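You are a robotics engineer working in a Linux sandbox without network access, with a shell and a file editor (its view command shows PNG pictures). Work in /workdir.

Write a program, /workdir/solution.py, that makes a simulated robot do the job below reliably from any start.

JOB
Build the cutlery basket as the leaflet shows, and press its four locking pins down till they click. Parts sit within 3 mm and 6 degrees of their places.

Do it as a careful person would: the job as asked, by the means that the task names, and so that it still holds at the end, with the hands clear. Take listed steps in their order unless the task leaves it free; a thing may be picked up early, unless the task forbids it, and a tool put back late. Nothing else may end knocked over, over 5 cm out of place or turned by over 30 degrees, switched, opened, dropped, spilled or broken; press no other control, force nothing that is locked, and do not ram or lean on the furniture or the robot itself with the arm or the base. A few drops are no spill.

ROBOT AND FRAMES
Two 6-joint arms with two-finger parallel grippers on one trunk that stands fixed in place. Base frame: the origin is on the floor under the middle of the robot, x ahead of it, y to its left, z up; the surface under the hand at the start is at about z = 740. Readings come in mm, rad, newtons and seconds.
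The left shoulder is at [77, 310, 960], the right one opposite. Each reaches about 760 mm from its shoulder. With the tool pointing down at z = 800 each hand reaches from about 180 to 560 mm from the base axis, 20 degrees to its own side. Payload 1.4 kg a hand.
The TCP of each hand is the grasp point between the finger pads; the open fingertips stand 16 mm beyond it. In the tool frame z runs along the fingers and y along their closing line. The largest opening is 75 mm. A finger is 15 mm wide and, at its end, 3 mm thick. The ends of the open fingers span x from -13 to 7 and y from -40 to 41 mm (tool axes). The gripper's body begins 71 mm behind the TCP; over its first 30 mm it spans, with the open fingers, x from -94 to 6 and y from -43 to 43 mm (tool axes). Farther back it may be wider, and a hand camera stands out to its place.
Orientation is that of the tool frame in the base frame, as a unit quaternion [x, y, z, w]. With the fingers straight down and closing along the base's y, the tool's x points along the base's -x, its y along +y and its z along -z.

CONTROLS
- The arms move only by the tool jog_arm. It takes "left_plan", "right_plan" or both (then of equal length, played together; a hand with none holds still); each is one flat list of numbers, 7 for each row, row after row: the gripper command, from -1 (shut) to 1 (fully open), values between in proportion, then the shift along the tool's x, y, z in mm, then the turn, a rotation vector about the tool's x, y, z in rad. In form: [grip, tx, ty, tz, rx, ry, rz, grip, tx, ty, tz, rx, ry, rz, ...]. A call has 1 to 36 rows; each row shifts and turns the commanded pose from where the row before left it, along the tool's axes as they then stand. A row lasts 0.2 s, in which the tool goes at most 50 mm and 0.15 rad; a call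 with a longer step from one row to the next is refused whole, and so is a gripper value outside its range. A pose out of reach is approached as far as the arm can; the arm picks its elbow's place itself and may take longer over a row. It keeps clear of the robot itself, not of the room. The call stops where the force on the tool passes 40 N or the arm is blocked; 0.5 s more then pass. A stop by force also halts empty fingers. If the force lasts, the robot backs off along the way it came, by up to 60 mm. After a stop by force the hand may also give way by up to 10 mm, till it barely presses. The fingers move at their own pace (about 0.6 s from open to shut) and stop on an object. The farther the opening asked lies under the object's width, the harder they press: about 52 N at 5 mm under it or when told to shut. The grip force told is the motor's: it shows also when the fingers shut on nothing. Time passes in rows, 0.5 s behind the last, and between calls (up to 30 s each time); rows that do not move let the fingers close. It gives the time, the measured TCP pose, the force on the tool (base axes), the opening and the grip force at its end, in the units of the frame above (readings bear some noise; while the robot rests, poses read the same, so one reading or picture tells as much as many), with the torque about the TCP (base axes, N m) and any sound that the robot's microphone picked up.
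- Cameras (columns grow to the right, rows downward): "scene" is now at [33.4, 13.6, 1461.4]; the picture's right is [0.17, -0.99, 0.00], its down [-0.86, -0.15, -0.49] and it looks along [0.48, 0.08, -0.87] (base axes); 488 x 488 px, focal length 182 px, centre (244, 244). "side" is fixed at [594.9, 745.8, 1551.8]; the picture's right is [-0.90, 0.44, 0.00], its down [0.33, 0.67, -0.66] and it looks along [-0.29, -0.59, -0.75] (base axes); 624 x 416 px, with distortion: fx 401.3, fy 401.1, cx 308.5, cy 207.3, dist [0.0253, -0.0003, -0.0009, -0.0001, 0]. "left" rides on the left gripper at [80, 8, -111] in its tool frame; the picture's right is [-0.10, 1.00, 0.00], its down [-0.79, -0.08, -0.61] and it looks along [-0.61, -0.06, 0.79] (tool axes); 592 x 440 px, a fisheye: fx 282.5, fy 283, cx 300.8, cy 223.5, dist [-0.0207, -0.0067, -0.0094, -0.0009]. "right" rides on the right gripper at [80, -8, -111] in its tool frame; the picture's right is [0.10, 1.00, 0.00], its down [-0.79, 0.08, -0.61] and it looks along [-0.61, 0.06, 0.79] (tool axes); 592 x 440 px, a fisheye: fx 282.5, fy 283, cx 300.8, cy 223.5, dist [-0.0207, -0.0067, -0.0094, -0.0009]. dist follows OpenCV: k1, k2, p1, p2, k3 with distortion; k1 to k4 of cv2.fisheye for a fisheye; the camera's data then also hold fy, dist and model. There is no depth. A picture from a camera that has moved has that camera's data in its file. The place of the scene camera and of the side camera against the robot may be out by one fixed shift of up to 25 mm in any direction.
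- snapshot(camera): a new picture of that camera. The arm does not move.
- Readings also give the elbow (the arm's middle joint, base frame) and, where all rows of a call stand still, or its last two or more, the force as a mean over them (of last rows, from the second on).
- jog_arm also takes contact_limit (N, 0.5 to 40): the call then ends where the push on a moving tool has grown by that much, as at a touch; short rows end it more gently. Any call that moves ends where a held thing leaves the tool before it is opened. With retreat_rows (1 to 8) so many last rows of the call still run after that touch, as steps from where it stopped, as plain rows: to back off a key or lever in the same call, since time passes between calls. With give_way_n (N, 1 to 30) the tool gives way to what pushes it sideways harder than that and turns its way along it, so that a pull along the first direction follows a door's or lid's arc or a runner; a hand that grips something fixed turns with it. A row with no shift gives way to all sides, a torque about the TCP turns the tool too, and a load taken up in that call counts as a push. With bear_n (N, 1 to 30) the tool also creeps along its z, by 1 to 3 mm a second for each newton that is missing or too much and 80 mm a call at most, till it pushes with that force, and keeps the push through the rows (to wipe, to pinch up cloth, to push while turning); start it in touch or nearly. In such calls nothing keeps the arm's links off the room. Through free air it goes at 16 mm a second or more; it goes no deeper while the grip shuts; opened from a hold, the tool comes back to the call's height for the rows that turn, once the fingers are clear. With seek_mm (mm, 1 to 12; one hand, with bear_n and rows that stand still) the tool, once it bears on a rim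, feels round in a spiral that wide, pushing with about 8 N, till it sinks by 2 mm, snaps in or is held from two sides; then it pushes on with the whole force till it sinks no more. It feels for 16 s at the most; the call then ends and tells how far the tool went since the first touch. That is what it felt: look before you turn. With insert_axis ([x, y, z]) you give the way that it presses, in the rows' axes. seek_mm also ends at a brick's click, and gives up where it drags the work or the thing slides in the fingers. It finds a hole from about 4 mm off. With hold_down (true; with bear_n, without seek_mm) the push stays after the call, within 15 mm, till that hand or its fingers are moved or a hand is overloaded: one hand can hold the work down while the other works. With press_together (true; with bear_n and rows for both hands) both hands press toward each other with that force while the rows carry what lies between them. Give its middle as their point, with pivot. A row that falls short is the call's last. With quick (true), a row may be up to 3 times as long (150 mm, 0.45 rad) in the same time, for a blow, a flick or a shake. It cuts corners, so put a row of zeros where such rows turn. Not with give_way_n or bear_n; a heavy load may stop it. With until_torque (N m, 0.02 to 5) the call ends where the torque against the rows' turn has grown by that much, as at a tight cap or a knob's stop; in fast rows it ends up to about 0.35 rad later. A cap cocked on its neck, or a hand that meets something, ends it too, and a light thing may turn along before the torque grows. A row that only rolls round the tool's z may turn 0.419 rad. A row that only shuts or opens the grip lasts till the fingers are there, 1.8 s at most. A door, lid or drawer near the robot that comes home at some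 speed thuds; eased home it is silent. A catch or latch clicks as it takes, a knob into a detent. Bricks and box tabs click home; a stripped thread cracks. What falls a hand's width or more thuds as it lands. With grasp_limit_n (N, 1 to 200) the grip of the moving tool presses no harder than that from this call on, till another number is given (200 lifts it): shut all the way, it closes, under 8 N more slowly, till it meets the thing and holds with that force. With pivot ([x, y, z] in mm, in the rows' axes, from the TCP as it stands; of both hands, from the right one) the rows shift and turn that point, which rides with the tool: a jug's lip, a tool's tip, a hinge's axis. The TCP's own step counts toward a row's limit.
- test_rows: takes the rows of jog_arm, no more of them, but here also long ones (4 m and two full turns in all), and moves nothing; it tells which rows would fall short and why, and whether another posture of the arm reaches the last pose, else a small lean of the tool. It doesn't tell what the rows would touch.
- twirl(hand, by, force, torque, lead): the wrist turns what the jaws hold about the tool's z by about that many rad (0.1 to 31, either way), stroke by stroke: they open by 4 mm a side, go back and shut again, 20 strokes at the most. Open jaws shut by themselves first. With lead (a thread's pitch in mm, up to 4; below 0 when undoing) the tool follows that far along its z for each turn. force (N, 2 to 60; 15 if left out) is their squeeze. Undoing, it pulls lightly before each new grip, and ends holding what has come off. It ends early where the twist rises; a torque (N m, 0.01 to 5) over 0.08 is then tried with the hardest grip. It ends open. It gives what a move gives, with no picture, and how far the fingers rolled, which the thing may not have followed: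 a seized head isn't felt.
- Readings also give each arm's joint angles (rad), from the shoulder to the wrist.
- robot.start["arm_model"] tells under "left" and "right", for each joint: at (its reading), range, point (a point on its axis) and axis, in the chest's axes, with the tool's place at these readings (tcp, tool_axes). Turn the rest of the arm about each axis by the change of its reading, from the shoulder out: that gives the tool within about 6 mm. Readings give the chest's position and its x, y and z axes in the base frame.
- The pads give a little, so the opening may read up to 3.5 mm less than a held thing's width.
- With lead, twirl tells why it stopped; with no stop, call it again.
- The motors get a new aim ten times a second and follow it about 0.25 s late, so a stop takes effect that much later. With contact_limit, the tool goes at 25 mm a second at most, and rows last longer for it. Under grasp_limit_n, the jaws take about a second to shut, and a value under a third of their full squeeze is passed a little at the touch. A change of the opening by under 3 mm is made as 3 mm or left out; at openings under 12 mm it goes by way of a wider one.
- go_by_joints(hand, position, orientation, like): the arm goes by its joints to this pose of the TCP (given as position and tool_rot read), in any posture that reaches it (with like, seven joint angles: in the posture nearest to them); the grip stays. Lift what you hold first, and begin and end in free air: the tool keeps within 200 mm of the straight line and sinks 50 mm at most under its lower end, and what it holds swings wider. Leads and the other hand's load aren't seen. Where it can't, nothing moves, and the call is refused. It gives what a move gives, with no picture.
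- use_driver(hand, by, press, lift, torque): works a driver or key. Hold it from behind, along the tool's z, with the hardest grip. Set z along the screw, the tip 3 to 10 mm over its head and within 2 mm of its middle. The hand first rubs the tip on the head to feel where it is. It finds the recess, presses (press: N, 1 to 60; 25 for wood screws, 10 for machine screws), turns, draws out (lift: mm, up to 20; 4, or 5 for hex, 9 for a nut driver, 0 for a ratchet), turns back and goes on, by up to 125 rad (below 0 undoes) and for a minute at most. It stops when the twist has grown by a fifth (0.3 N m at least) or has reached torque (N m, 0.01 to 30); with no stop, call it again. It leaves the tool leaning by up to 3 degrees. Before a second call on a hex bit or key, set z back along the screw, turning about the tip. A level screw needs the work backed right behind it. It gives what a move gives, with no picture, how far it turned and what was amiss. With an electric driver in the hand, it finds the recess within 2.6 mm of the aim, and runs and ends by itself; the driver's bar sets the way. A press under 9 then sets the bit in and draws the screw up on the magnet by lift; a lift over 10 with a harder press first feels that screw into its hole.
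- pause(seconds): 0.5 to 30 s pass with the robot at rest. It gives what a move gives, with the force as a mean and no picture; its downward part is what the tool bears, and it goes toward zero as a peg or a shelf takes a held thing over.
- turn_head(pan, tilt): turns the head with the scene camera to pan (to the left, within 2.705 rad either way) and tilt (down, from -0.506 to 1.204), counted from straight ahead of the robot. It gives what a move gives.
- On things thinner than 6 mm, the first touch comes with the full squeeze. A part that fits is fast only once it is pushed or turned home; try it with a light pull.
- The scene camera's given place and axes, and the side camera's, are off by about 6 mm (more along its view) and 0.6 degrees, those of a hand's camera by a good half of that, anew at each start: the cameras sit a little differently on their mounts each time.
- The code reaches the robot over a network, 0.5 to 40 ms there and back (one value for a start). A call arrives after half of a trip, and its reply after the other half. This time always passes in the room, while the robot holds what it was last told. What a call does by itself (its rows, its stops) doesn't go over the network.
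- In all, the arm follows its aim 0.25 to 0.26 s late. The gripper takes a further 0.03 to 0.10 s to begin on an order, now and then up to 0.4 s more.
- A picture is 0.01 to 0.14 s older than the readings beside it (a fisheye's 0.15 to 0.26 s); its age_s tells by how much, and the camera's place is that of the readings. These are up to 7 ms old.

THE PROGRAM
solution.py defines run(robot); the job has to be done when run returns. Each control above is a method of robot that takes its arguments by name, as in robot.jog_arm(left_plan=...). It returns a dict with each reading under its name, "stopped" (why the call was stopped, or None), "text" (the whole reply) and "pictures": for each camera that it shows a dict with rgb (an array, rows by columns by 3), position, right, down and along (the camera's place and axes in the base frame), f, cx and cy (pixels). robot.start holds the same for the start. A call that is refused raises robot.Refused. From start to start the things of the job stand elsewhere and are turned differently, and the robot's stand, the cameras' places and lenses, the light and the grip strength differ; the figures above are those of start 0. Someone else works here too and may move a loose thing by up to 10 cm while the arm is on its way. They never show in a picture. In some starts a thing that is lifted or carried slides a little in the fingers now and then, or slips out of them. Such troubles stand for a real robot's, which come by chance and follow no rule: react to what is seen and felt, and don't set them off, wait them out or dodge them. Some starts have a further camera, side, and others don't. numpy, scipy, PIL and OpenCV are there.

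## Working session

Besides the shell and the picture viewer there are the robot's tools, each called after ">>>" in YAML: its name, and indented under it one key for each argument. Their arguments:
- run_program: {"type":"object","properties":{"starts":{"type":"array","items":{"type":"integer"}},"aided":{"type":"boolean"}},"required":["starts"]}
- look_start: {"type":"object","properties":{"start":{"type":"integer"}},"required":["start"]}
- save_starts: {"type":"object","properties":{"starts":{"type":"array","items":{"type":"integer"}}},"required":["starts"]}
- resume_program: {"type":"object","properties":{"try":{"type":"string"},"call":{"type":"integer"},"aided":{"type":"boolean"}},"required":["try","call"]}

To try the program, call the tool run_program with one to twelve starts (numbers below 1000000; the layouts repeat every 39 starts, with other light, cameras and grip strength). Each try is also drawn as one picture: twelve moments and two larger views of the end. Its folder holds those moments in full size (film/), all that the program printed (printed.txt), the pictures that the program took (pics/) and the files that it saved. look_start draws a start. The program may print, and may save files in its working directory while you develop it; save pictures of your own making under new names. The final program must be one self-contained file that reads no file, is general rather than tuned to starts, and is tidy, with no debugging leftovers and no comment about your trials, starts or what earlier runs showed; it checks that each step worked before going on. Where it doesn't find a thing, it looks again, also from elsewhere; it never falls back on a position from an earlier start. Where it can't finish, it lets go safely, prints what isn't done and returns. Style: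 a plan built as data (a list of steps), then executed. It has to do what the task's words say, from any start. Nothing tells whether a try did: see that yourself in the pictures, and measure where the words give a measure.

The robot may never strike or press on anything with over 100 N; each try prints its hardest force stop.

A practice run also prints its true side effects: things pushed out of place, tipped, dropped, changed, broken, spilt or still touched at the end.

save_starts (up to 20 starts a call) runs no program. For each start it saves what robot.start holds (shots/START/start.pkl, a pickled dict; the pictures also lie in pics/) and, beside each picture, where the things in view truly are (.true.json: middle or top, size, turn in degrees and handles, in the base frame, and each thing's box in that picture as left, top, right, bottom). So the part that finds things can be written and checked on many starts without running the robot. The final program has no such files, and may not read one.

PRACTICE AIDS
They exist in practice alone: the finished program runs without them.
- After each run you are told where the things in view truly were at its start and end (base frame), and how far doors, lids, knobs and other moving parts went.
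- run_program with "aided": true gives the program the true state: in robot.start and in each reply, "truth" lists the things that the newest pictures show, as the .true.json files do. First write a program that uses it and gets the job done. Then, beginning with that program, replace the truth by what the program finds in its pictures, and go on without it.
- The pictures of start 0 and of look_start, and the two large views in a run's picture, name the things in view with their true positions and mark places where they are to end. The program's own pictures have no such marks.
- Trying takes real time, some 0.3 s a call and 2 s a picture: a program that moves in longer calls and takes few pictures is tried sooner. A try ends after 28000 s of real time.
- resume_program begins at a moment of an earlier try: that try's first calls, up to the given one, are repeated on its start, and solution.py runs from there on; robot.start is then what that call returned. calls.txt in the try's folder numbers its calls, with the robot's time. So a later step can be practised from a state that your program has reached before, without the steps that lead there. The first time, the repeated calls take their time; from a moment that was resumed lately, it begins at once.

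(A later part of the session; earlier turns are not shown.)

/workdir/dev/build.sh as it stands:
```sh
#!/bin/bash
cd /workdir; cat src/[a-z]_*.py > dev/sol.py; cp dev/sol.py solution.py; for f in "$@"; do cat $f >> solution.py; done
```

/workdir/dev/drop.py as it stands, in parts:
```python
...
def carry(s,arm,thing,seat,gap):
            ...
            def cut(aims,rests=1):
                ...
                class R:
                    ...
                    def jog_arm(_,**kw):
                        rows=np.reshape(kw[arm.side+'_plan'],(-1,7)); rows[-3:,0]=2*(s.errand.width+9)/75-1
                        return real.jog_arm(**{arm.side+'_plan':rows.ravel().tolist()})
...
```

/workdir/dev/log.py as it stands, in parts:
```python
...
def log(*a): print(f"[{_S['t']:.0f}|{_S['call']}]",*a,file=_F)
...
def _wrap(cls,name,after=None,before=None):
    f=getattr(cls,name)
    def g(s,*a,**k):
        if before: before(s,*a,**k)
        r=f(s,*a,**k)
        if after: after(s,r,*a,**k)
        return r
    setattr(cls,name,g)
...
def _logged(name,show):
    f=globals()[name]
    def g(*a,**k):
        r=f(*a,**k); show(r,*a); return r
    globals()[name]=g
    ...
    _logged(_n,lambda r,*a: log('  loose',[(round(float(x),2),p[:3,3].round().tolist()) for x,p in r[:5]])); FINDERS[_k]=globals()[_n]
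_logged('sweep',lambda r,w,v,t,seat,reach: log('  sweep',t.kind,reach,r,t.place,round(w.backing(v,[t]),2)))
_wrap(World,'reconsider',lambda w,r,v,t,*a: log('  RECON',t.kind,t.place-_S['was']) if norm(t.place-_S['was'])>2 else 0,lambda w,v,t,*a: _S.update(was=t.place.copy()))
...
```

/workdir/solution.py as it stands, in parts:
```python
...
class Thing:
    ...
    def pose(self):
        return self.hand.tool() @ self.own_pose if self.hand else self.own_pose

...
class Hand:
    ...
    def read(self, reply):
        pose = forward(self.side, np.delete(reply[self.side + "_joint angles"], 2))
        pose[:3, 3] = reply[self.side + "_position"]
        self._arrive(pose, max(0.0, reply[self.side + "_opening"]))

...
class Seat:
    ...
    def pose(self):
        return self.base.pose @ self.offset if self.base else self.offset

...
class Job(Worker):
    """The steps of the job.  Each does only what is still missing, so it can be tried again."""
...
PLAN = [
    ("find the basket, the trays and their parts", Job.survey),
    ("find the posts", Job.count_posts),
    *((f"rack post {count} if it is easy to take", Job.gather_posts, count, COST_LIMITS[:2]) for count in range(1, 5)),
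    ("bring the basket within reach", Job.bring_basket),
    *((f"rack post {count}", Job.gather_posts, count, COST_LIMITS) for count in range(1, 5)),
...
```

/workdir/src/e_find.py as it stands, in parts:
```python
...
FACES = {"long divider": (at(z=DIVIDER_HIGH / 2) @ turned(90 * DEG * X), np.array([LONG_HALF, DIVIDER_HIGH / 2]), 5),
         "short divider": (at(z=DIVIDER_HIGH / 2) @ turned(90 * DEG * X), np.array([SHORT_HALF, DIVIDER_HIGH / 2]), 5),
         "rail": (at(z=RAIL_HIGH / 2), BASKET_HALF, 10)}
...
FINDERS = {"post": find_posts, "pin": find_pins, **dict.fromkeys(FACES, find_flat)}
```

```bash
cd /workdir; cat src/f_arm.py src/g_plan.py src/h_grips.py
```

```text
# ---------------------------------------------------------------- moving an arm

STIFFNESS = np.array([80, 80, 80, 10, 10, 10]) * 1000.0
FRICTION = np.array([0.009, 0.021, 0.015, 0.013, 0.012, 0.009])
LEAST_RUN = np.array([0.012, 0.02, 0.025, 0.025, 0.02, 0.02])
RUN_UP, RUN_SHARES = 20.0, np.array([0.7, 0.4, 0.2, 0.08, 0.0])
WIDEST = 75.0


def strides(poses):
    """The shift and the turn from each pose to the next."""
    steps = inverse(poses[:-1]) @ poses[1:]
    return np.hstack([steps[:, :3, 3], rotvec(steps[:, :3, :3])])


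def raised(tool, height):
    """The tool's pose moved as nearly upward as the plane between its fingers allows."""
    return moved(tool, np.asarray(height)[..., None] * unit(Z - tool[..., 2:3, 1] * tool[..., :3, 1]))


class Arm(Hand):
    """The joints are springs with friction, so each one's aim has to lead it."""

    def __init__(self, robot, side, world):
        super().__init__(side, world, robot.start)
        self.robot, self.gap, self.errand = robot, WIDEST, None
        self.lags, self.runs, self.heard = np.array([-FRICTION, FRICTION]), np.zeros(6), ""
        self.adopt(self.joints)

    def take_in(self, reply):
        for hand in self.world.hands:
            hand.read(reply)
        self.heard += reply["text"]
        self.reply = reply

    def adopt(self, joints):
        """The robot now aims at these joint angles."""
        self.aim, self.strain, self.command = joints.copy(), np.zeros(6), forward(self.side, joints)

    def reset_aim(self):
        """After a stop the robot's aim isn't known, and the lags that were learnt may be wrong."""
        self.lags = np.array([-FRICTION, FRICTION])
        for swing in (0, 0.06, 0.15):
            self.adopt(self.joints - swing * np.eye(6)[0])
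            with contextlib.suppress(self.robot.Refused):
                return self.take_in(self.robot.go_by_joints(
                    hand=self.side, position=self.command[:3, 3].tolist(), like=np.insert(self.aim, 2, 0).tolist(),
                    orientation=Rotation.from_matrix(self.command[:3, :3]).as_quat().tolist()))
        self.adopt(self.joints)

    def play(self, aims, rests=1):
        """Sends joint aims as rows, rounded as the robot takes them."""
        aims = np.vstack([self.aim, np.clip(np.reshape(aims, (-1, 6)), JOINT_LOW + 0.01, JOINT_HIGH - 0.01)])
        for _ in range(2):
            steps = strides(forward(self.side, aims))
            parts = np.ceil(np.maximum(norm(steps[:, :3]) / 45, norm(steps[:, 3:]) / 0.135) + 1e-9).astype(int)
            aims = np.vstack([aims[:1]] + [np.linspace(a, b, n + 1)[1:] for a, b, n in zip(aims, aims[1:], parts)])
        rows = []
        for aim in aims[1:]:
            step = strides(np.array([self.command, forward(self.side, aim)]))[0]
            rows.append(np.append(step[:3].round(1), step[3:].round(4)))
            self.command = nudged(self.command, rows[-1])
        rows = np.insert(np.reshape(rows + [np.zeros(6)] * rests, (-1, 6)), 0, 2 * self.gap / WIDEST - 1, axis=1)
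        for first in range(0, len(rows), 36):
            self.take_in(self.robot.jog_arm(**{self.side + "_plan": rows[first:first + 36].ravel().tolist()}))
            if self.reply["stopped"]:
                self.adopt(self.joints)
                raise Trouble(f"the {self.side} arm was {self.reply['stopped']}")
            if "out of reach" in self.reply["text"]:
                self.reset_aim()
                raise Trouble(f"the {self.side} arm fell short of its aim")
        self.aim = aims[-1]

    def lead(self):
        return self.aim - self.strain - self.joints

    def lag(self, step):
        return np.where(step > 0, self.lags[1], self.lags[0])

    def glide(self, path, pace=35.0):
        """Follows a path of joint angles, starting and ending gently; a push is kept up on the way."""
        path = np.vstack([self.joints, path])
        steps = strides(forward(self.side, path))
        done = np.cumsum([0, *np.maximum(norm(steps[:, :3]), 330 * norm(steps[:, 3:])) + 1e-6])
        marks = [0.0]
        while marks[-1] < done[-1]:
            marks.append(marks[-1] + min(pace, 5 + marks[-1], 2.5 + 0.45 * (done[-1] - marks[-1])))
        path = np.transpose([np.interp(marks, done, angles) for angles in path.T])
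        lead, aims = self.lead(), []
        for step, joints in zip(np.diff(path, axis=0), path[1:]):
            lead = lead + np.clip(abs(step) / 0.001 - 0.3, 0, 1) * (self.lag(step) - lead)
            aims.append(joints + lead + self.strain)
        self.play(aims, rests=2)

    def slide(self, goal, pace=20.0):
        """Takes the tool straight to a pose."""
        self.glide(self.joints_for(between(self.tool(), goal, np.linspace(0, 1, 9)[1:]))[0], pace)

    def rise(self, height):
        self.strain = np.zeros(6)
        self.slide(raised(self.tool(), height))

    def run_in(self, goal, points, beyond=0.0):
        """Comes down to a pose, or on past it, with all joints moving, so that none of them sticks.

        A run that ends at the pose tells how far the joints lag."""
        joints, margin = self.joints_for(goal)
        if margin < 0:
            raise Trouble(f"the {self.side} arm can't reach its goal")
        start = raised(goal, RUN_UP)
        back, signs = self.joints_for(start)[0] - joints, combos(*[(-1, 1)] * 6)
        for trend in (back, joints - self.joints_for(raised(goal, -RUN_UP))[0]):
            signs = np.where(abs(trend) < 0.25 * LEAST_RUN, signs, np.sign(trend))
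        runs = signs * np.maximum(abs(back), LEAST_RUN)
        astray = norm(apply(self.tool_at(joints + runs), points) - apply(start, points)).max(1)
        back = runs[(astray + 0.7 * (signs * self.runs < 0).sum(1)).argmin()]
        path = [joints + share * back for share in RUN_SHARES]
        path += [self.joints_for(raised(goal, -depth))[0] for depth in np.linspace(0, beyond, 1 + int(np.ceil(beyond / 2.5)))[1:]]
        self.runs, self.strain = back, np.zeros(6)
        self.play([joints + back + self.lag(back)] * 2 + list(path + self.lag(-back)), rests=2)
        if not beyond:
            error = joints - self.joints
            self.lags[(back < 0).astype(int), np.arange(6)] += np.where(abs(error) > 0.003, 0.8, 0.45) * error
            self.lags = np.clip(self.lags, [-FRICTION - 0.04, FRICTION - 0.04], [0.04 - FRICTION, FRICTION + 0.04])

    def torques(self, force, point):
        """What it takes of the joints to push down so hard with a point that rides with the tool."""
        joints = self.joints + self.errors[:6] + self.errors[6:12] * gravity_loads(self.side, self.joints)
        place = apply(forward(self.side, joints), point)
        return np.concatenate([-force * Z, np.cross(place, -force * Z)]) @ joint_motions(self.side, joints)

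    def push(self, force, point, rests=2):
        """Winds up the joints' springs till they push down with that force."""
        strain = self.torques(force, point) / STIFFNESS
        rows = 2 + int(abs(strain - self.strain).max() / 0.025)
        self.play(self.aim - self.strain + np.linspace(self.strain, strain, rows + 1)[1:], rests)
        self.strain = strain

    def grip(self, gap):
        self.gap = gap
        self.play([], rests=2)

    def pinches(self):
        return self.gap == 0 and max(self.errand.width - 4.5, 1.5) < self.opening < self.errand.width + 3

    def miss(self, goal, points):
        """How far points that ride with the tool are from where the goal pose has them."""
        return apply(goal, points) - apply(self.tool(), points)


# ---------------------------------------------------------------- planning

DOWN = turned(np.pi * Y)
LEAST_MARGIN = 0.07
SIGHT = unit([-0.22, 0, 0.97])


def arm_balls(arm, joints, opening, cargo=()):
    """Centres and radii of balls that cover the gripper, the wrist and the things given with their poses in the tool."""
    balls = np.vstack([gripper_balls(arm.side, opening)] + [
        np.column_stack([apply(pose, shape.balls()[:, :3]), shape.balls()[:, 3]]) for shape, pose in cargo])
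    _, points, hinges = chain(arm.side, joints)
    elbow, wrist, centre = (points[..., i, :] for i in (2, 3, 4))
    links = [centre + 65 * arm.outward * hinges[..., 4, :], *(wrist + share * (elbow - wrist) for share in (0, 0.3, 0.6, 0.9))]
    return np.concatenate([apply(arm.tool_at(joints), balls[:, :3]), np.stack(links, -2)], -2), np.append(balls[:, 3], [50] * 5)


def clearance(arm, joints, opening, solids, cargo=()):
    """The least gap between the arm and the table, the solids or its own upper arm, for each posture."""
    centres, radii = arm_balls(arm, joints, opening, cargo)
    points = chain(arm.side, joints)[1]
    offsets, upper = centres[..., :-4, :] - points[..., 1:2, :], unit(points[..., 2:3, :] - points[..., 1:2, :])
    own = norm(offsets - np.clip(dot(offsets, upper), 0, UPPER_ARM)[..., None] * upper) - 45 - radii[:-4]
    return np.minimum((np.minimum(solids.distance(centres), centres[..., 2] - TABLE) - radii).min(-1), own.min(-1))


def awkwardness(joints, margin):
    """The cost of a posture: near the joints' ends and with the wrist bent far, the arm works less well."""
    cost = 0.25 / np.maximum(margin, 0.01) + 0.15 * joints[..., 5] ** 2 + 0.8 * (joints[..., 4] - np.pi / 2) ** 2
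    return np.where(margin > 0.03, cost, np.inf)


def cheapest(costs, extra_cost, most=400, batch=20):
    """The index with the least sum of a known cost and one that is dear to work out, and that sum."""
    order = np.argsort(costs, axis=None)[:most]
    best, least = None, np.inf
    for first in range(0, len(order), batch):
        some = order[first:first + batch]
        some = some[costs.flat[some] < least]
        if not len(some):
            break
        sums = costs.flat[some] + extra_cost(np.unravel_index(some, costs.shape))
        if sums.min() < least:
            best, least = np.unravel_index(some[sums.argmin()], costs.shape), sums.min()
    return best, least


def way_to(arm, goal, solids, cargo=(), room=18.0):
    """Joint angles that lead to those of the goal and keep clear of everything."""
    def escapes(joints):
        pose = forward(arm.side, joints)
        inward = unit((sided(arm.side, at(*SHOULDER)) - pose)[:3, 3] * [1, 1, 0])
        poses = [frame(rot(pitch * np.cross(Z, inward)) @ pose[:3, :3], pose[:3, 3] + up * Z + back * inward)
                 for up, back, pitch in combos((0, 45, 100, 170), (-50, 0, 70, 150), (0, 0.4))]
        options, margins = solve_joints(arm.side, np.array(poses))
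        return np.vstack([joints, options[margins > 0.04]])

    def length(a, b):
        return norm((a - b) * [400, 400, 300, 200, 200, 100])

    ends = np.array([arm.joints, goal])
    gaps = clearance(arm, ends, arm.gap, solids, cargo)

    def shortfall(a, b):
        path = np.linspace(a, b, 2 + int(length(a, b) / 22))
        places = forward(arm.side, path)[:, None, :3, 3]
        needed = np.minimum(room, (gaps - 3 + 0.12 * norm(places - forward(arm.side, ends)[:, :3, 3])).min(1))
        return max(0.0, (needed - clearance(arm, path, arm.gap, solids, cargo)).max())

    firsts, lasts = escapes(arm.joints), escapes(goal)
    lengths = length(arm.joints, firsts)[:, None] + length(firsts[:, None], lasts) + length(lasts, goal)
    known, best = {}, (np.inf, None)
    for i, j in zip(*np.unravel_index(np.argsort(lengths, axis=None), lengths.shape)):
        legs = (((i, None), arm.joints, firsts[i]), ((None, j), lasts[j], goal), ((i, j), firsts[i], lasts[j]))
        worst = 0.0
        for key, a, b in legs:
            if worst < best[0] and len(known) < 260:
                known[key] = known[key] if key in known else shortfall(a, b)
            worst = max(worst, known.get(key, np.inf))
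        if worst < best[0]:
            best = worst, np.vstack([np.linspace(a, b, 12)[1:] for _, a, b in (legs[0], legs[2], legs[1])])
        if worst == 0:
            break
    if best[0] > 0.6 * room:
        raise Trouble(f"the {arm.side} arm finds no free way")
    return best[1]


def vantage(arm, target, solids, cargo, distance, steepness=90 * DEG, keep_off=None, wish=None):
    """Joint angles at which the hand's camera looks at a place from about this far and this steeply."""
    tilts, headings, rolls, spans = combos(np.arange(0, 76, 12) * DEG, np.arange(0, 360, 24) * DEG,
                                           np.arange(0, 360, 30) * DEG, np.array([0.85, 1, 1.2, 1.5, 1.9]) * distance).T
    axes = rot(tilts[:, None] * np.stack([np.cos(headings), np.sin(headings), 0 * tilts], -1)) @ rot(rolls[:, None] * Z) @ DOWN[:3, :3]
    sights = axes @ SIGHT
    eyes = target - spans[:, None] * sights
    poses = frame(axes, eyes - axes @ arm.mount[:3, 3])
    joints, margins = solve_joints(arm.side, poses)
    costs = (awkwardness(joints, margins) + 6 * np.log(spans / distance) ** 2 + 6 * (np.arcsin(-sights[:, 2]) - steepness) ** 2
             + 0.3 * norm(joints - arm.joints) + (wish(sights) if wish else 0))

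    def extra_cost(index):
        joints, margin = arm.joints_for(poses[index])
        gap = clearance(arm, joints, arm.gap, solids, cargo)
        if keep_off:
            gap = np.minimum(gap, clearance(arm, joints, arm.gap, keep_off) - 15)
        hidden = [solids.hide(eye, (target + 0.25 * (eye - target))[None])[0] for eye in eyes[index]]
        return np.where((margin > LEAST_MARGIN) & (gap > 28), 3.0 * np.array(hidden), np.inf)

    best, _ = cheapest(costs, extra_cost, 1200)
    return None if best is None else arm.joints_for(poses[best])[0]


# ---------------------------------------------------------------- grips and seats

PAD_X, HOVER = -3.0, 35.0
STANCE_SHARES = np.array([(3, 0, 0), (1.5, 1.5, 0), (0, 3, 0), (0, 2, 1), (0, 1, 2), (0, 0, 3)]) / 3


def pinch(point, tilt, reach, yaw=0.0):
    """The tool's pose with the pads round a point, which lies so far beyond the TCP."""
    return at(*point, yaw) @ turned(tilt * Y) @ DOWN @ at(-PAD_X, 0, -reach)


def spins(count):
    return np.array([at(yaw=yaw) for yaw in np.arange(count) * 2 * np.pi / count])


class Handling:
    """How a kind of thing is held and fitted.

    grips: tool poses in its frame, each with a cost, the width that the pads hold, and the opening
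    for coming and going.  turns: the turns that leave it looking the same.  lift: how far it comes
    straight up.  points: what has to meet its seat.  spots: where to press to bring each of those
    down."""

    def __init__(self, grips, turns, lift, points, spots):
        self.grips, self.costs, self.widths, self.gaps = (np.array(column) for column in zip(*grips))
        self.turns, self.upright_turns, self.flat = turns, turns[turns[:, 2, 2] > 0], len(turns) == 2
        self.points, self.spots = np.array(points, float), np.array(spots, float)
        self.lift = lift


def divider_handling(half, notches, height):
    """A divider is held by its top edge.  One that lies flat is pinched from notch to end, or from notch to notch."""
    grips = [(pinch((x, 0, DIVIDER_HIGH - 12), tilt * DEG, 6), (x / 60) ** 2 + (tilt / 28) ** 2, DIVIDER_THICK, 24)
             for x in np.arange(-96, 97, 12) if abs(x) < half - 28 for tilt in range(-45, 46, 15)]
    for a, b in np.reshape([-half, *np.add.outer(notches, (-NOTCH / 2, NOTCH / 2)).ravel(), half], (-1, 2)):
        at_end = half in (-a, b)
        for yaw, tilt, reach in combos((-90, 90), np.arange(-45, 46, 15), (9, 13, 16)):
            if reach < 16 or abs(tilt) > 20:
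                grip = at((a + b) / 2, 0, height) @ turned(90 * DEG * X) @ pinch(0 * Z, tilt * DEG, reach, yaw * DEG)
                grips.append((grip, 6 - 3 * at_end + (tilt / 22) ** 2 + (reach - 9) / 3, b - a, b - a + 2.6 + 0.8 * at_end))
    return Handling(grips, spins(2), 45, [(-half, 0, 0), (half, 0, 0)], [(30 - half, 0, DIVIDER_HIGH), (half - 30, 0, DIVIDER_HIGH)])


def frame_handling(wall, height, reach, longs, shorts, gap, lift):
    """Basket and rail are held by a long or a short wall, as near to its middle as can be."""
    x, y = BASKET_HALF - wall / 2
    places = [((u, sign * y, height), 0, u) for u in longs for sign in (-1, 1)]
    places += [((sign * x, u, height), np.pi / 2, np.hypot(u, 45)) for u in shorts for sign in (-1, 1)]
    grips = [(pinch(place, tilt * DEG, reach, yaw) @ at(z=-abs(tilt) / 9), (off / 50) ** 2 + (tilt / 28) ** 2, wall, gap)
             for place, yaw, off in places for tilt in range(-45, 46, 15)]
    return Handling(grips, spins(2), lift, np.insert(CORNERS, 2, 0, axis=1), np.insert(np.sign(CORNERS) * (100, y), 2, RAIL_HIGH, axis=1))


def post_handling():
    grips = [(pinch((0, 0, z), tilt * DEG, reach), (tilt / 35) ** 2 + (reach / 9) ** 2 + abs(z - 10) / 20 + 12 / (gap - 24), 2 * POST_RADIUS, gap)
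             for tilt in np.unique(np.outer((-1, 1), (0, 15, 30, 40, 50, 60, 65, 70, 75, 80, 85, 90)))
             for z in (0, 10, 16) for reach in (2, 8, 12) for gap in (28, 32, 42)]
    return Handling(grips, np.vstack([spins(24), spins(24) @ turned(np.pi * X)]), 40, [-POST_LONG / 2 * Z], [POST_LONG / 2 * Z])


def pin_handling():
    """A pin is held by its head or, where that can't be reached, by its shaft."""
    grips = [(pinch((0, 0, PIN_LONG - 8), tilt * DEG, reach), (tilt / 35) ** 2 + (reach / 6) ** 2 + 12 / (gap - 24) - 1.7, 2 * HEAD_RADIUS, gap)
             for tilt in range(-90, 91, 10) for reach in (6, 11) for gap in (30, 40)]
    head, fingers = Solids([(rod_shape(HEAD_RADIUS, PIN_LONG - HEAD_HIGH, PIN_LONG), np.eye(4))]), gripper_balls("right", 2 * PIN_RADIUS)
    for z, tilt, reach in combos((12, 35, 60), np.arange(-165, 166, 15), (7, 13)):
        grip = pinch((0, 0, z), tilt * DEG, reach)
        if (head.distance(apply(grip, fingers[:, :3])) - fingers[:, 3]).min() > 4:
            grips.append((grip, 5 + (reach / 8) ** 2 + abs(z - 60) / 25 + abs(abs(tilt) - 90) / 60, 2 * PIN_RADIUS, 22))
    return Handling(grips, spins(24), 55, [0 * Z], [PIN_LONG * Z])


HANDLING = {
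    "long divider": divider_handling(LONG_HALF, SHORT_SLOTS, DIVIDER_HIGH - 20),
    "short divider": divider_handling(SHORT_HALF, LONG_SLOTS, 20),
    "post": post_handling(),
    "rail": frame_handling(RAIL_BAR, 7, 11, range(-80, 81, 20), range(-40, 41, 20), 32, 120),
    "pin": pin_handling(),
    "basket": frame_handling(RIBBED_WALL, BASKET_HIGH - 16, 4, (-34, 34), (0,), 36, 40),
}


@dataclass
class Seat:
    """Where the fingers leave a thing: its pose on another thing or, with none, in the base frame.

    It slides in by depth and is caught after catch of that; then it still stands proud by so much.
    The toll is what it costs to take the thing on from there.  A seat with a taker lies in
    the air: that arm takes the thing over."""
    base: Thing
    offset: np.ndarray
    depth: float = 0.0
    catch: float = 0.0
    proud: float = 0.0
    toll: float = 0.0
    taker: Arm = None
    onward: list = None

    @property
    def pose(self):
        return self.base.pose @ self.offset if self.base else self.offset

    def misfit(self, thing):
        """How far each of a thing's points lies from its final place."""
        way, local = HANDLING[thing.kind], inverse(self.pose) @ thing.pose
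        poses = way.turns @ local if way.flat else local @ way.turns
        offsets = apply(poses, way.points) - way.points + self.proud * Z
        return offsets[norm(offsets).max(-1).argmin()]

    def holds(self, thing):
        """Whether the thing is in the seat, if not all the way."""
        misfit = self.misfit(thing)
        return not thing.hand and norm(misfit[:, :2]).max() < 5 and -8 < misfit[:, 2].min() < self.proud + max(self.depth - 4, 8)


def seat_of(thing):
    """The place where a thing now rests, as a seat to put it back in."""
    if thing.base is None:
        return Seat(None, thing.pose)
    return Seat(thing.base, inverse(thing.base.pose) @ thing.pose, min(HANDLING[thing.kind].lift, 55) - 20, 7)


class Stances:
    """The ways for an arm to have a thing at a pose, and to come down on it from a height.

    costs holds one value for each grip and turn."""

    def __init__(self, arm, pose, turns, grips, gaps, height, solids, shunned=()):
        self.arm, self.gaps, self.solids, self.known = arm, np.array(gaps), solids.near(pose[:3, 3], 480), {}
        self.poses = pose @ turns @ grips[:, None]
        extremes = gripper_balls(arm.side, 0)[-38:]
        hopeful = (apply(self.poses, extremes[:, :3])[..., 2] - extremes[:, 3]).min(-1) > TABLE
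        hopeful[hopeful] = solve_joints(arm.side, self.poses[hopeful])[1] > -0.05
        hopeful &= abs(self.poses[..., 2, 1]) < 0.6
        self.joints, self.costs = np.zeros(hopeful.shape + (3, 6)), np.full(hopeful.shape, np.inf)
        if hopeful.any():
            joints, margins = arm.joints_for(raised(self.poses[hopeful][:, None], np.array([0, 22, height])))
            self.joints[hopeful] = joints
            self.costs[hopeful] = np.where(margins.min(-1) > LEAST_MARGIN - 0.012 * arm.world.daring, awkwardness(joints, margins).mean(-1), np.inf)
        self.costs += 8 * self.poses[..., 2, 1] ** 2
        for tool in shunned:
            self.costs += 4 * np.exp(-5 * ((self.poses - tool)[..., :3, :3] ** 2).sum((-1, -2)))

    def best(self, grip):
        """The best turn for a grip, and its cost; a light brush against something is dear but allowed."""
        def tightness(index):
            gap = clearance(self.arm, STANCE_SHARES @ self.joints[grip][index], self.gaps[grip], self.solids).min(-1)
            return np.where(gap > -3.6 - 3 * self.arm.world.daring, 3 / np.clip(gap, 0.8, 12) + 5 * np.maximum(0.8 - gap, 0), np.inf)
        if grip not in self.known:
            index, cost = cheapest(self.costs[grip], tightness, batch=8)
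            self.known[grip] = (index[0] if index else None), cost
        return self.known[grip]


@dataclass
class Errand:
    """An arm takes a thing, turned so, with a grip, to a seat."""
    cost: float
    arm: Arm
    thing: Thing
    turn: np.ndarray
    grip: np.ndarray
    width: float
    gap: float
    seat: Seat


def best_errand(world, arms, things, seats, limit=np.inf):
    """The easiest way for one of the arms to get one of some things of a kind to one of the seats, or None."""
    way, best = HANDLING[things[0].kind], None
    for arm, thing in itertools.product(arms, things):
        ignored = [hand for hand in world.hands if hand is not thing.hand] + [thing] * ("divider" in thing.kind)
        picks = Stances(arm, thing.pose, way.turns, way.grips, way.gaps, max(way.lift, HOVER + 15), world.solids(ignored), thing.misses)
        for seat in [seat for seat in seats if seat.taker is not arm and picks.costs.min() < limit]:
            places = Stances(arm, seat.pose, way.upright_turns, way.grips, way.gaps, seat.depth + HOVER,
                             world.solids([*world.hands, thing]))
            costs = way.costs + seat.toll
            bounds = costs + picks.costs.min(1) + places.costs.min(1)
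            for grip in np.argsort(bounds):
                if bounds[grip] >= limit:
                    break
                turn, cost = picks.best(grip)
                if costs[grip] + cost + places.costs[grip].min() < limit:
                    cost += costs[grip] + places.best(grip)[1]
                    if cost < limit:
                        best = Errand(cost, arm, thing, way.turns[turn], way.grips[grip], way.widths[grip], way.gaps[grip], seat)
                        limit = cost
    return best


def reach_costs(arm, way, poses, height):
    """For each of some poses of a thing and each grip, the cost of the easiest turn; obstacles are left out."""
    tools = poses[:, None, None] @ way.turns[::1 if way.flat else 2] @ way.grips[:, None]
    return np.max([awkwardness(*solve_joints(arm.side, moved(tools, z * Z))) for z in (0, height)], 0).min(-1)
```

```bash
cd /workdir; sed -i 's/s\.errand\.width/arm.errand.width/g' dev/drop.py
cat > dev/drop1.py <<'E'
DROP_KIND=lambda k:'divider' in k
DROP_COUNT=5
PLAN[:]=[p for p in PLAN if p[1] in (Job.survey,Job.bring_basket) or 'divider' in p[0]]
E
python3 - <<'E'
s=open('/workdir/dev/log.py').read()
s=s.replace("_logged('sweep'","""_logged('find_flat',lambda r,*a: log('  flat',[(round(float(x),2),p[:3,3].round().tolist(),p[2,:3].round(2).tolist()) for x,p in r[:3]]))
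for _k in FACES: FINDERS[_k]=find_flat
_wrap(Worker,'pass_on',lambda s,r,*a: log('  passed'),lambda s,arm,t,seat,gap: log('PASS',t.kind,arm.side,seat.pose[:3,3]))
_logged('sweep'""")
open('/workdir/dev/log.py','w').write(s)
E
grep -n "FINDERS" src/*.py; dev/build.sh dev/log.py dev/drop.py dev/drop1.py; python3 -c "
import ast;ast.parse(open('/workdir/solution.py').read())"; sed -n '/^def lines_in_space/,/^FINDERS/p' src/e_find.py
```

```text
src/e_find.py:378:FINDERS = {"post": find_posts, "pin": find_pins, **dict.fromkeys(FACES, find_flat)}
src/j_job.py:115:            found = FINDERS[kind](kind, views, low, high, self.known())[:len(lost) + 1]
src/j_job.py:294:        reaches = (0,) if thing.kind in FINDERS else (0, SHIFT_REACH)
src/j_job.py:297:        elif thing.kind in FINDERS:
def lines_in_space(eyes, sights, low, high, others, most=16):
    """The lines that account for most of the straight edges of several pictures: a point and a direction each."""
    normals, lengths = unit(np.cross(sights[:, 0], sights[:, 1])), angle_between(sights[:, 0], sights[:, 1])
    i, j = np.nonzero((norm(eyes[:, None] - eyes) > 30) & (abs(normals @ normals.T) < 0.985) & (lengths[:, None] > lengths))
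    ends = eyes[j, None] + sights[j] * (dot(eyes[i] - eyes[j], normals[i])[:, None] / dot(sights[j], normals[i, None]))[..., None]
    points, ways = ends.mean(1), unit(ends[:, 1] - ends[:, 0])
    keep = ((points > (*low, TABLE - 4)) & (points < (*high, TABLE + 190))).all(1) & (abs(ways[:, 2]) < 0.7)
    keep &= angle_between(points - eyes[i], sights[i].mean(1)) < 0.7 * lengths[i]
    keep[keep] = others.distance(ends[keep]).mean(1) > 1
    points, ways = points[keep], ways[keep]
    offsets = points[:, None] - eyes
    astray = abs(dot(unit(np.cross(offsets, ways[:, None]))[:, :, None], sights)).max(-1)
    votes, lines = lengths * np.exp(-(astray / 0.008) ** 2) * (angle_between(offsets, sights.mean(1)) < 0.6), []
    while len(lines) < most and votes.any():
        best = votes.sum(1).argmax()
        lines.append((points[best], ways[best]))
        votes *= np.where(votes[best] > 0.2 * lengths, 0.4, 1)
        votes[(norm(np.cross(points - points[best], ways[best])) < 4) & (abs(ways @ ways[best]) > 0.995)] = 0
    return lines


# A flat thing's face: its frame, its half size, and how far to both sides of its border the colours are compared.
FACES = {"long divider": (at(z=DIVIDER_HIGH / 2) @ turned(90 * DEG * X), np.array([LONG_HALF, DIVIDER_HIGH / 2]), 5),
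         "short divider": (at(z=DIVIDER_HIGH / 2) @ turned(90 * DEG * X), np.array([SHORT_HALF, DIVIDER_HIGH / 2]), 5),
         "rail": (at(z=RAIL_HIGH / 2), BASKET_HALF, 10)}


def find_flat(kind, views, low, high, known):
    """The likeliest pose of a fallen divider or rail, with a score: its face is swung round straight edges in the pictures."""
    shape, others, (face, half, width) = SHAPES[kind], Solids(known), FACES[kind]
    images, masks = [strength_of(view, shape.colour) for view in views], [unexplained(view, known, others) for view in views]
    sights = list(map(straight_edges, views, images, masks))
    eyes = np.repeat([view.pose[:3, 3] for view in views], list(map(len, sights)), axis=0)
    border, guesses = Shape(shape.colour), []
    border.oblong(0 * Z, half, step=16)
    probes = border.edges[:, :3] + np.multiply.outer((-width, 0, width), border.edges[:, 9:12])
    swings = turned(np.outer(np.arange(0, 360, 5) * DEG, X)) @ at(y=half[1])
    for point, way in lines_in_space(eyes, np.vstack(sights), low, high, others):
        poses = moved(along(way, point) @ turned(-90 * DEG * Y) @ swings, np.outer(np.arange(-half[0], half[0], 7), way)[:, None])
        poses = poses.reshape(-1, 4, 4)
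        rim = apply(poses, probes[1, ::3])
        poses = poses[(rim[..., 2].min(1) > TABLE - 8) & ((others.distance(rim) < 0).mean(1) < 0.3)]
        scores = np.zeros(len(poses))
        for view, image, mask in zip(views, images, masks):
            inside, edge, outside = (view.pixels(apply(poses, ring)) for ring in probes)
            contrast = np.clip((view.sample(image, inside) - view.sample(image, outside)) / 0.15, -0.3, 1)
            scores += (contrast * view.sample(mask, edge) * view.sample(view.free, outside)).mean(1)
        guesses += [(scores[k], poses[k]) for k in np.argsort(-scores)[:1]]
    trials = []
    for (_, guess), flip in itertools.product(sorted(guesses, key=lambda guess: -guess[0])[:7], (0, np.pi)):
        pose = guess @ turned(flip * X) @ inverse(face)
        if pose[2, 2] > -0.4:
            for shrink in (1, 0.5):
                score, pose = try_shape(views, shape, pose, shrink * doubts(4, 4, 0.06, 0.04), others)
            centres = apply(pose, shape.balls()[:, :3])
            if -4 < np.minimum(others.distance(centres), centres[:, 2] - TABLE).min() < 26 and not is_twin(shape, pose, known):
                trials.append((0.1 + score, pose))
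    return sorted(trials, key=lambda trial: -trial[0])[:1]


FINDERS = {"post": find_posts, "pin": find_pins, **dict.fromkeys(FACES, find_flat)}
```

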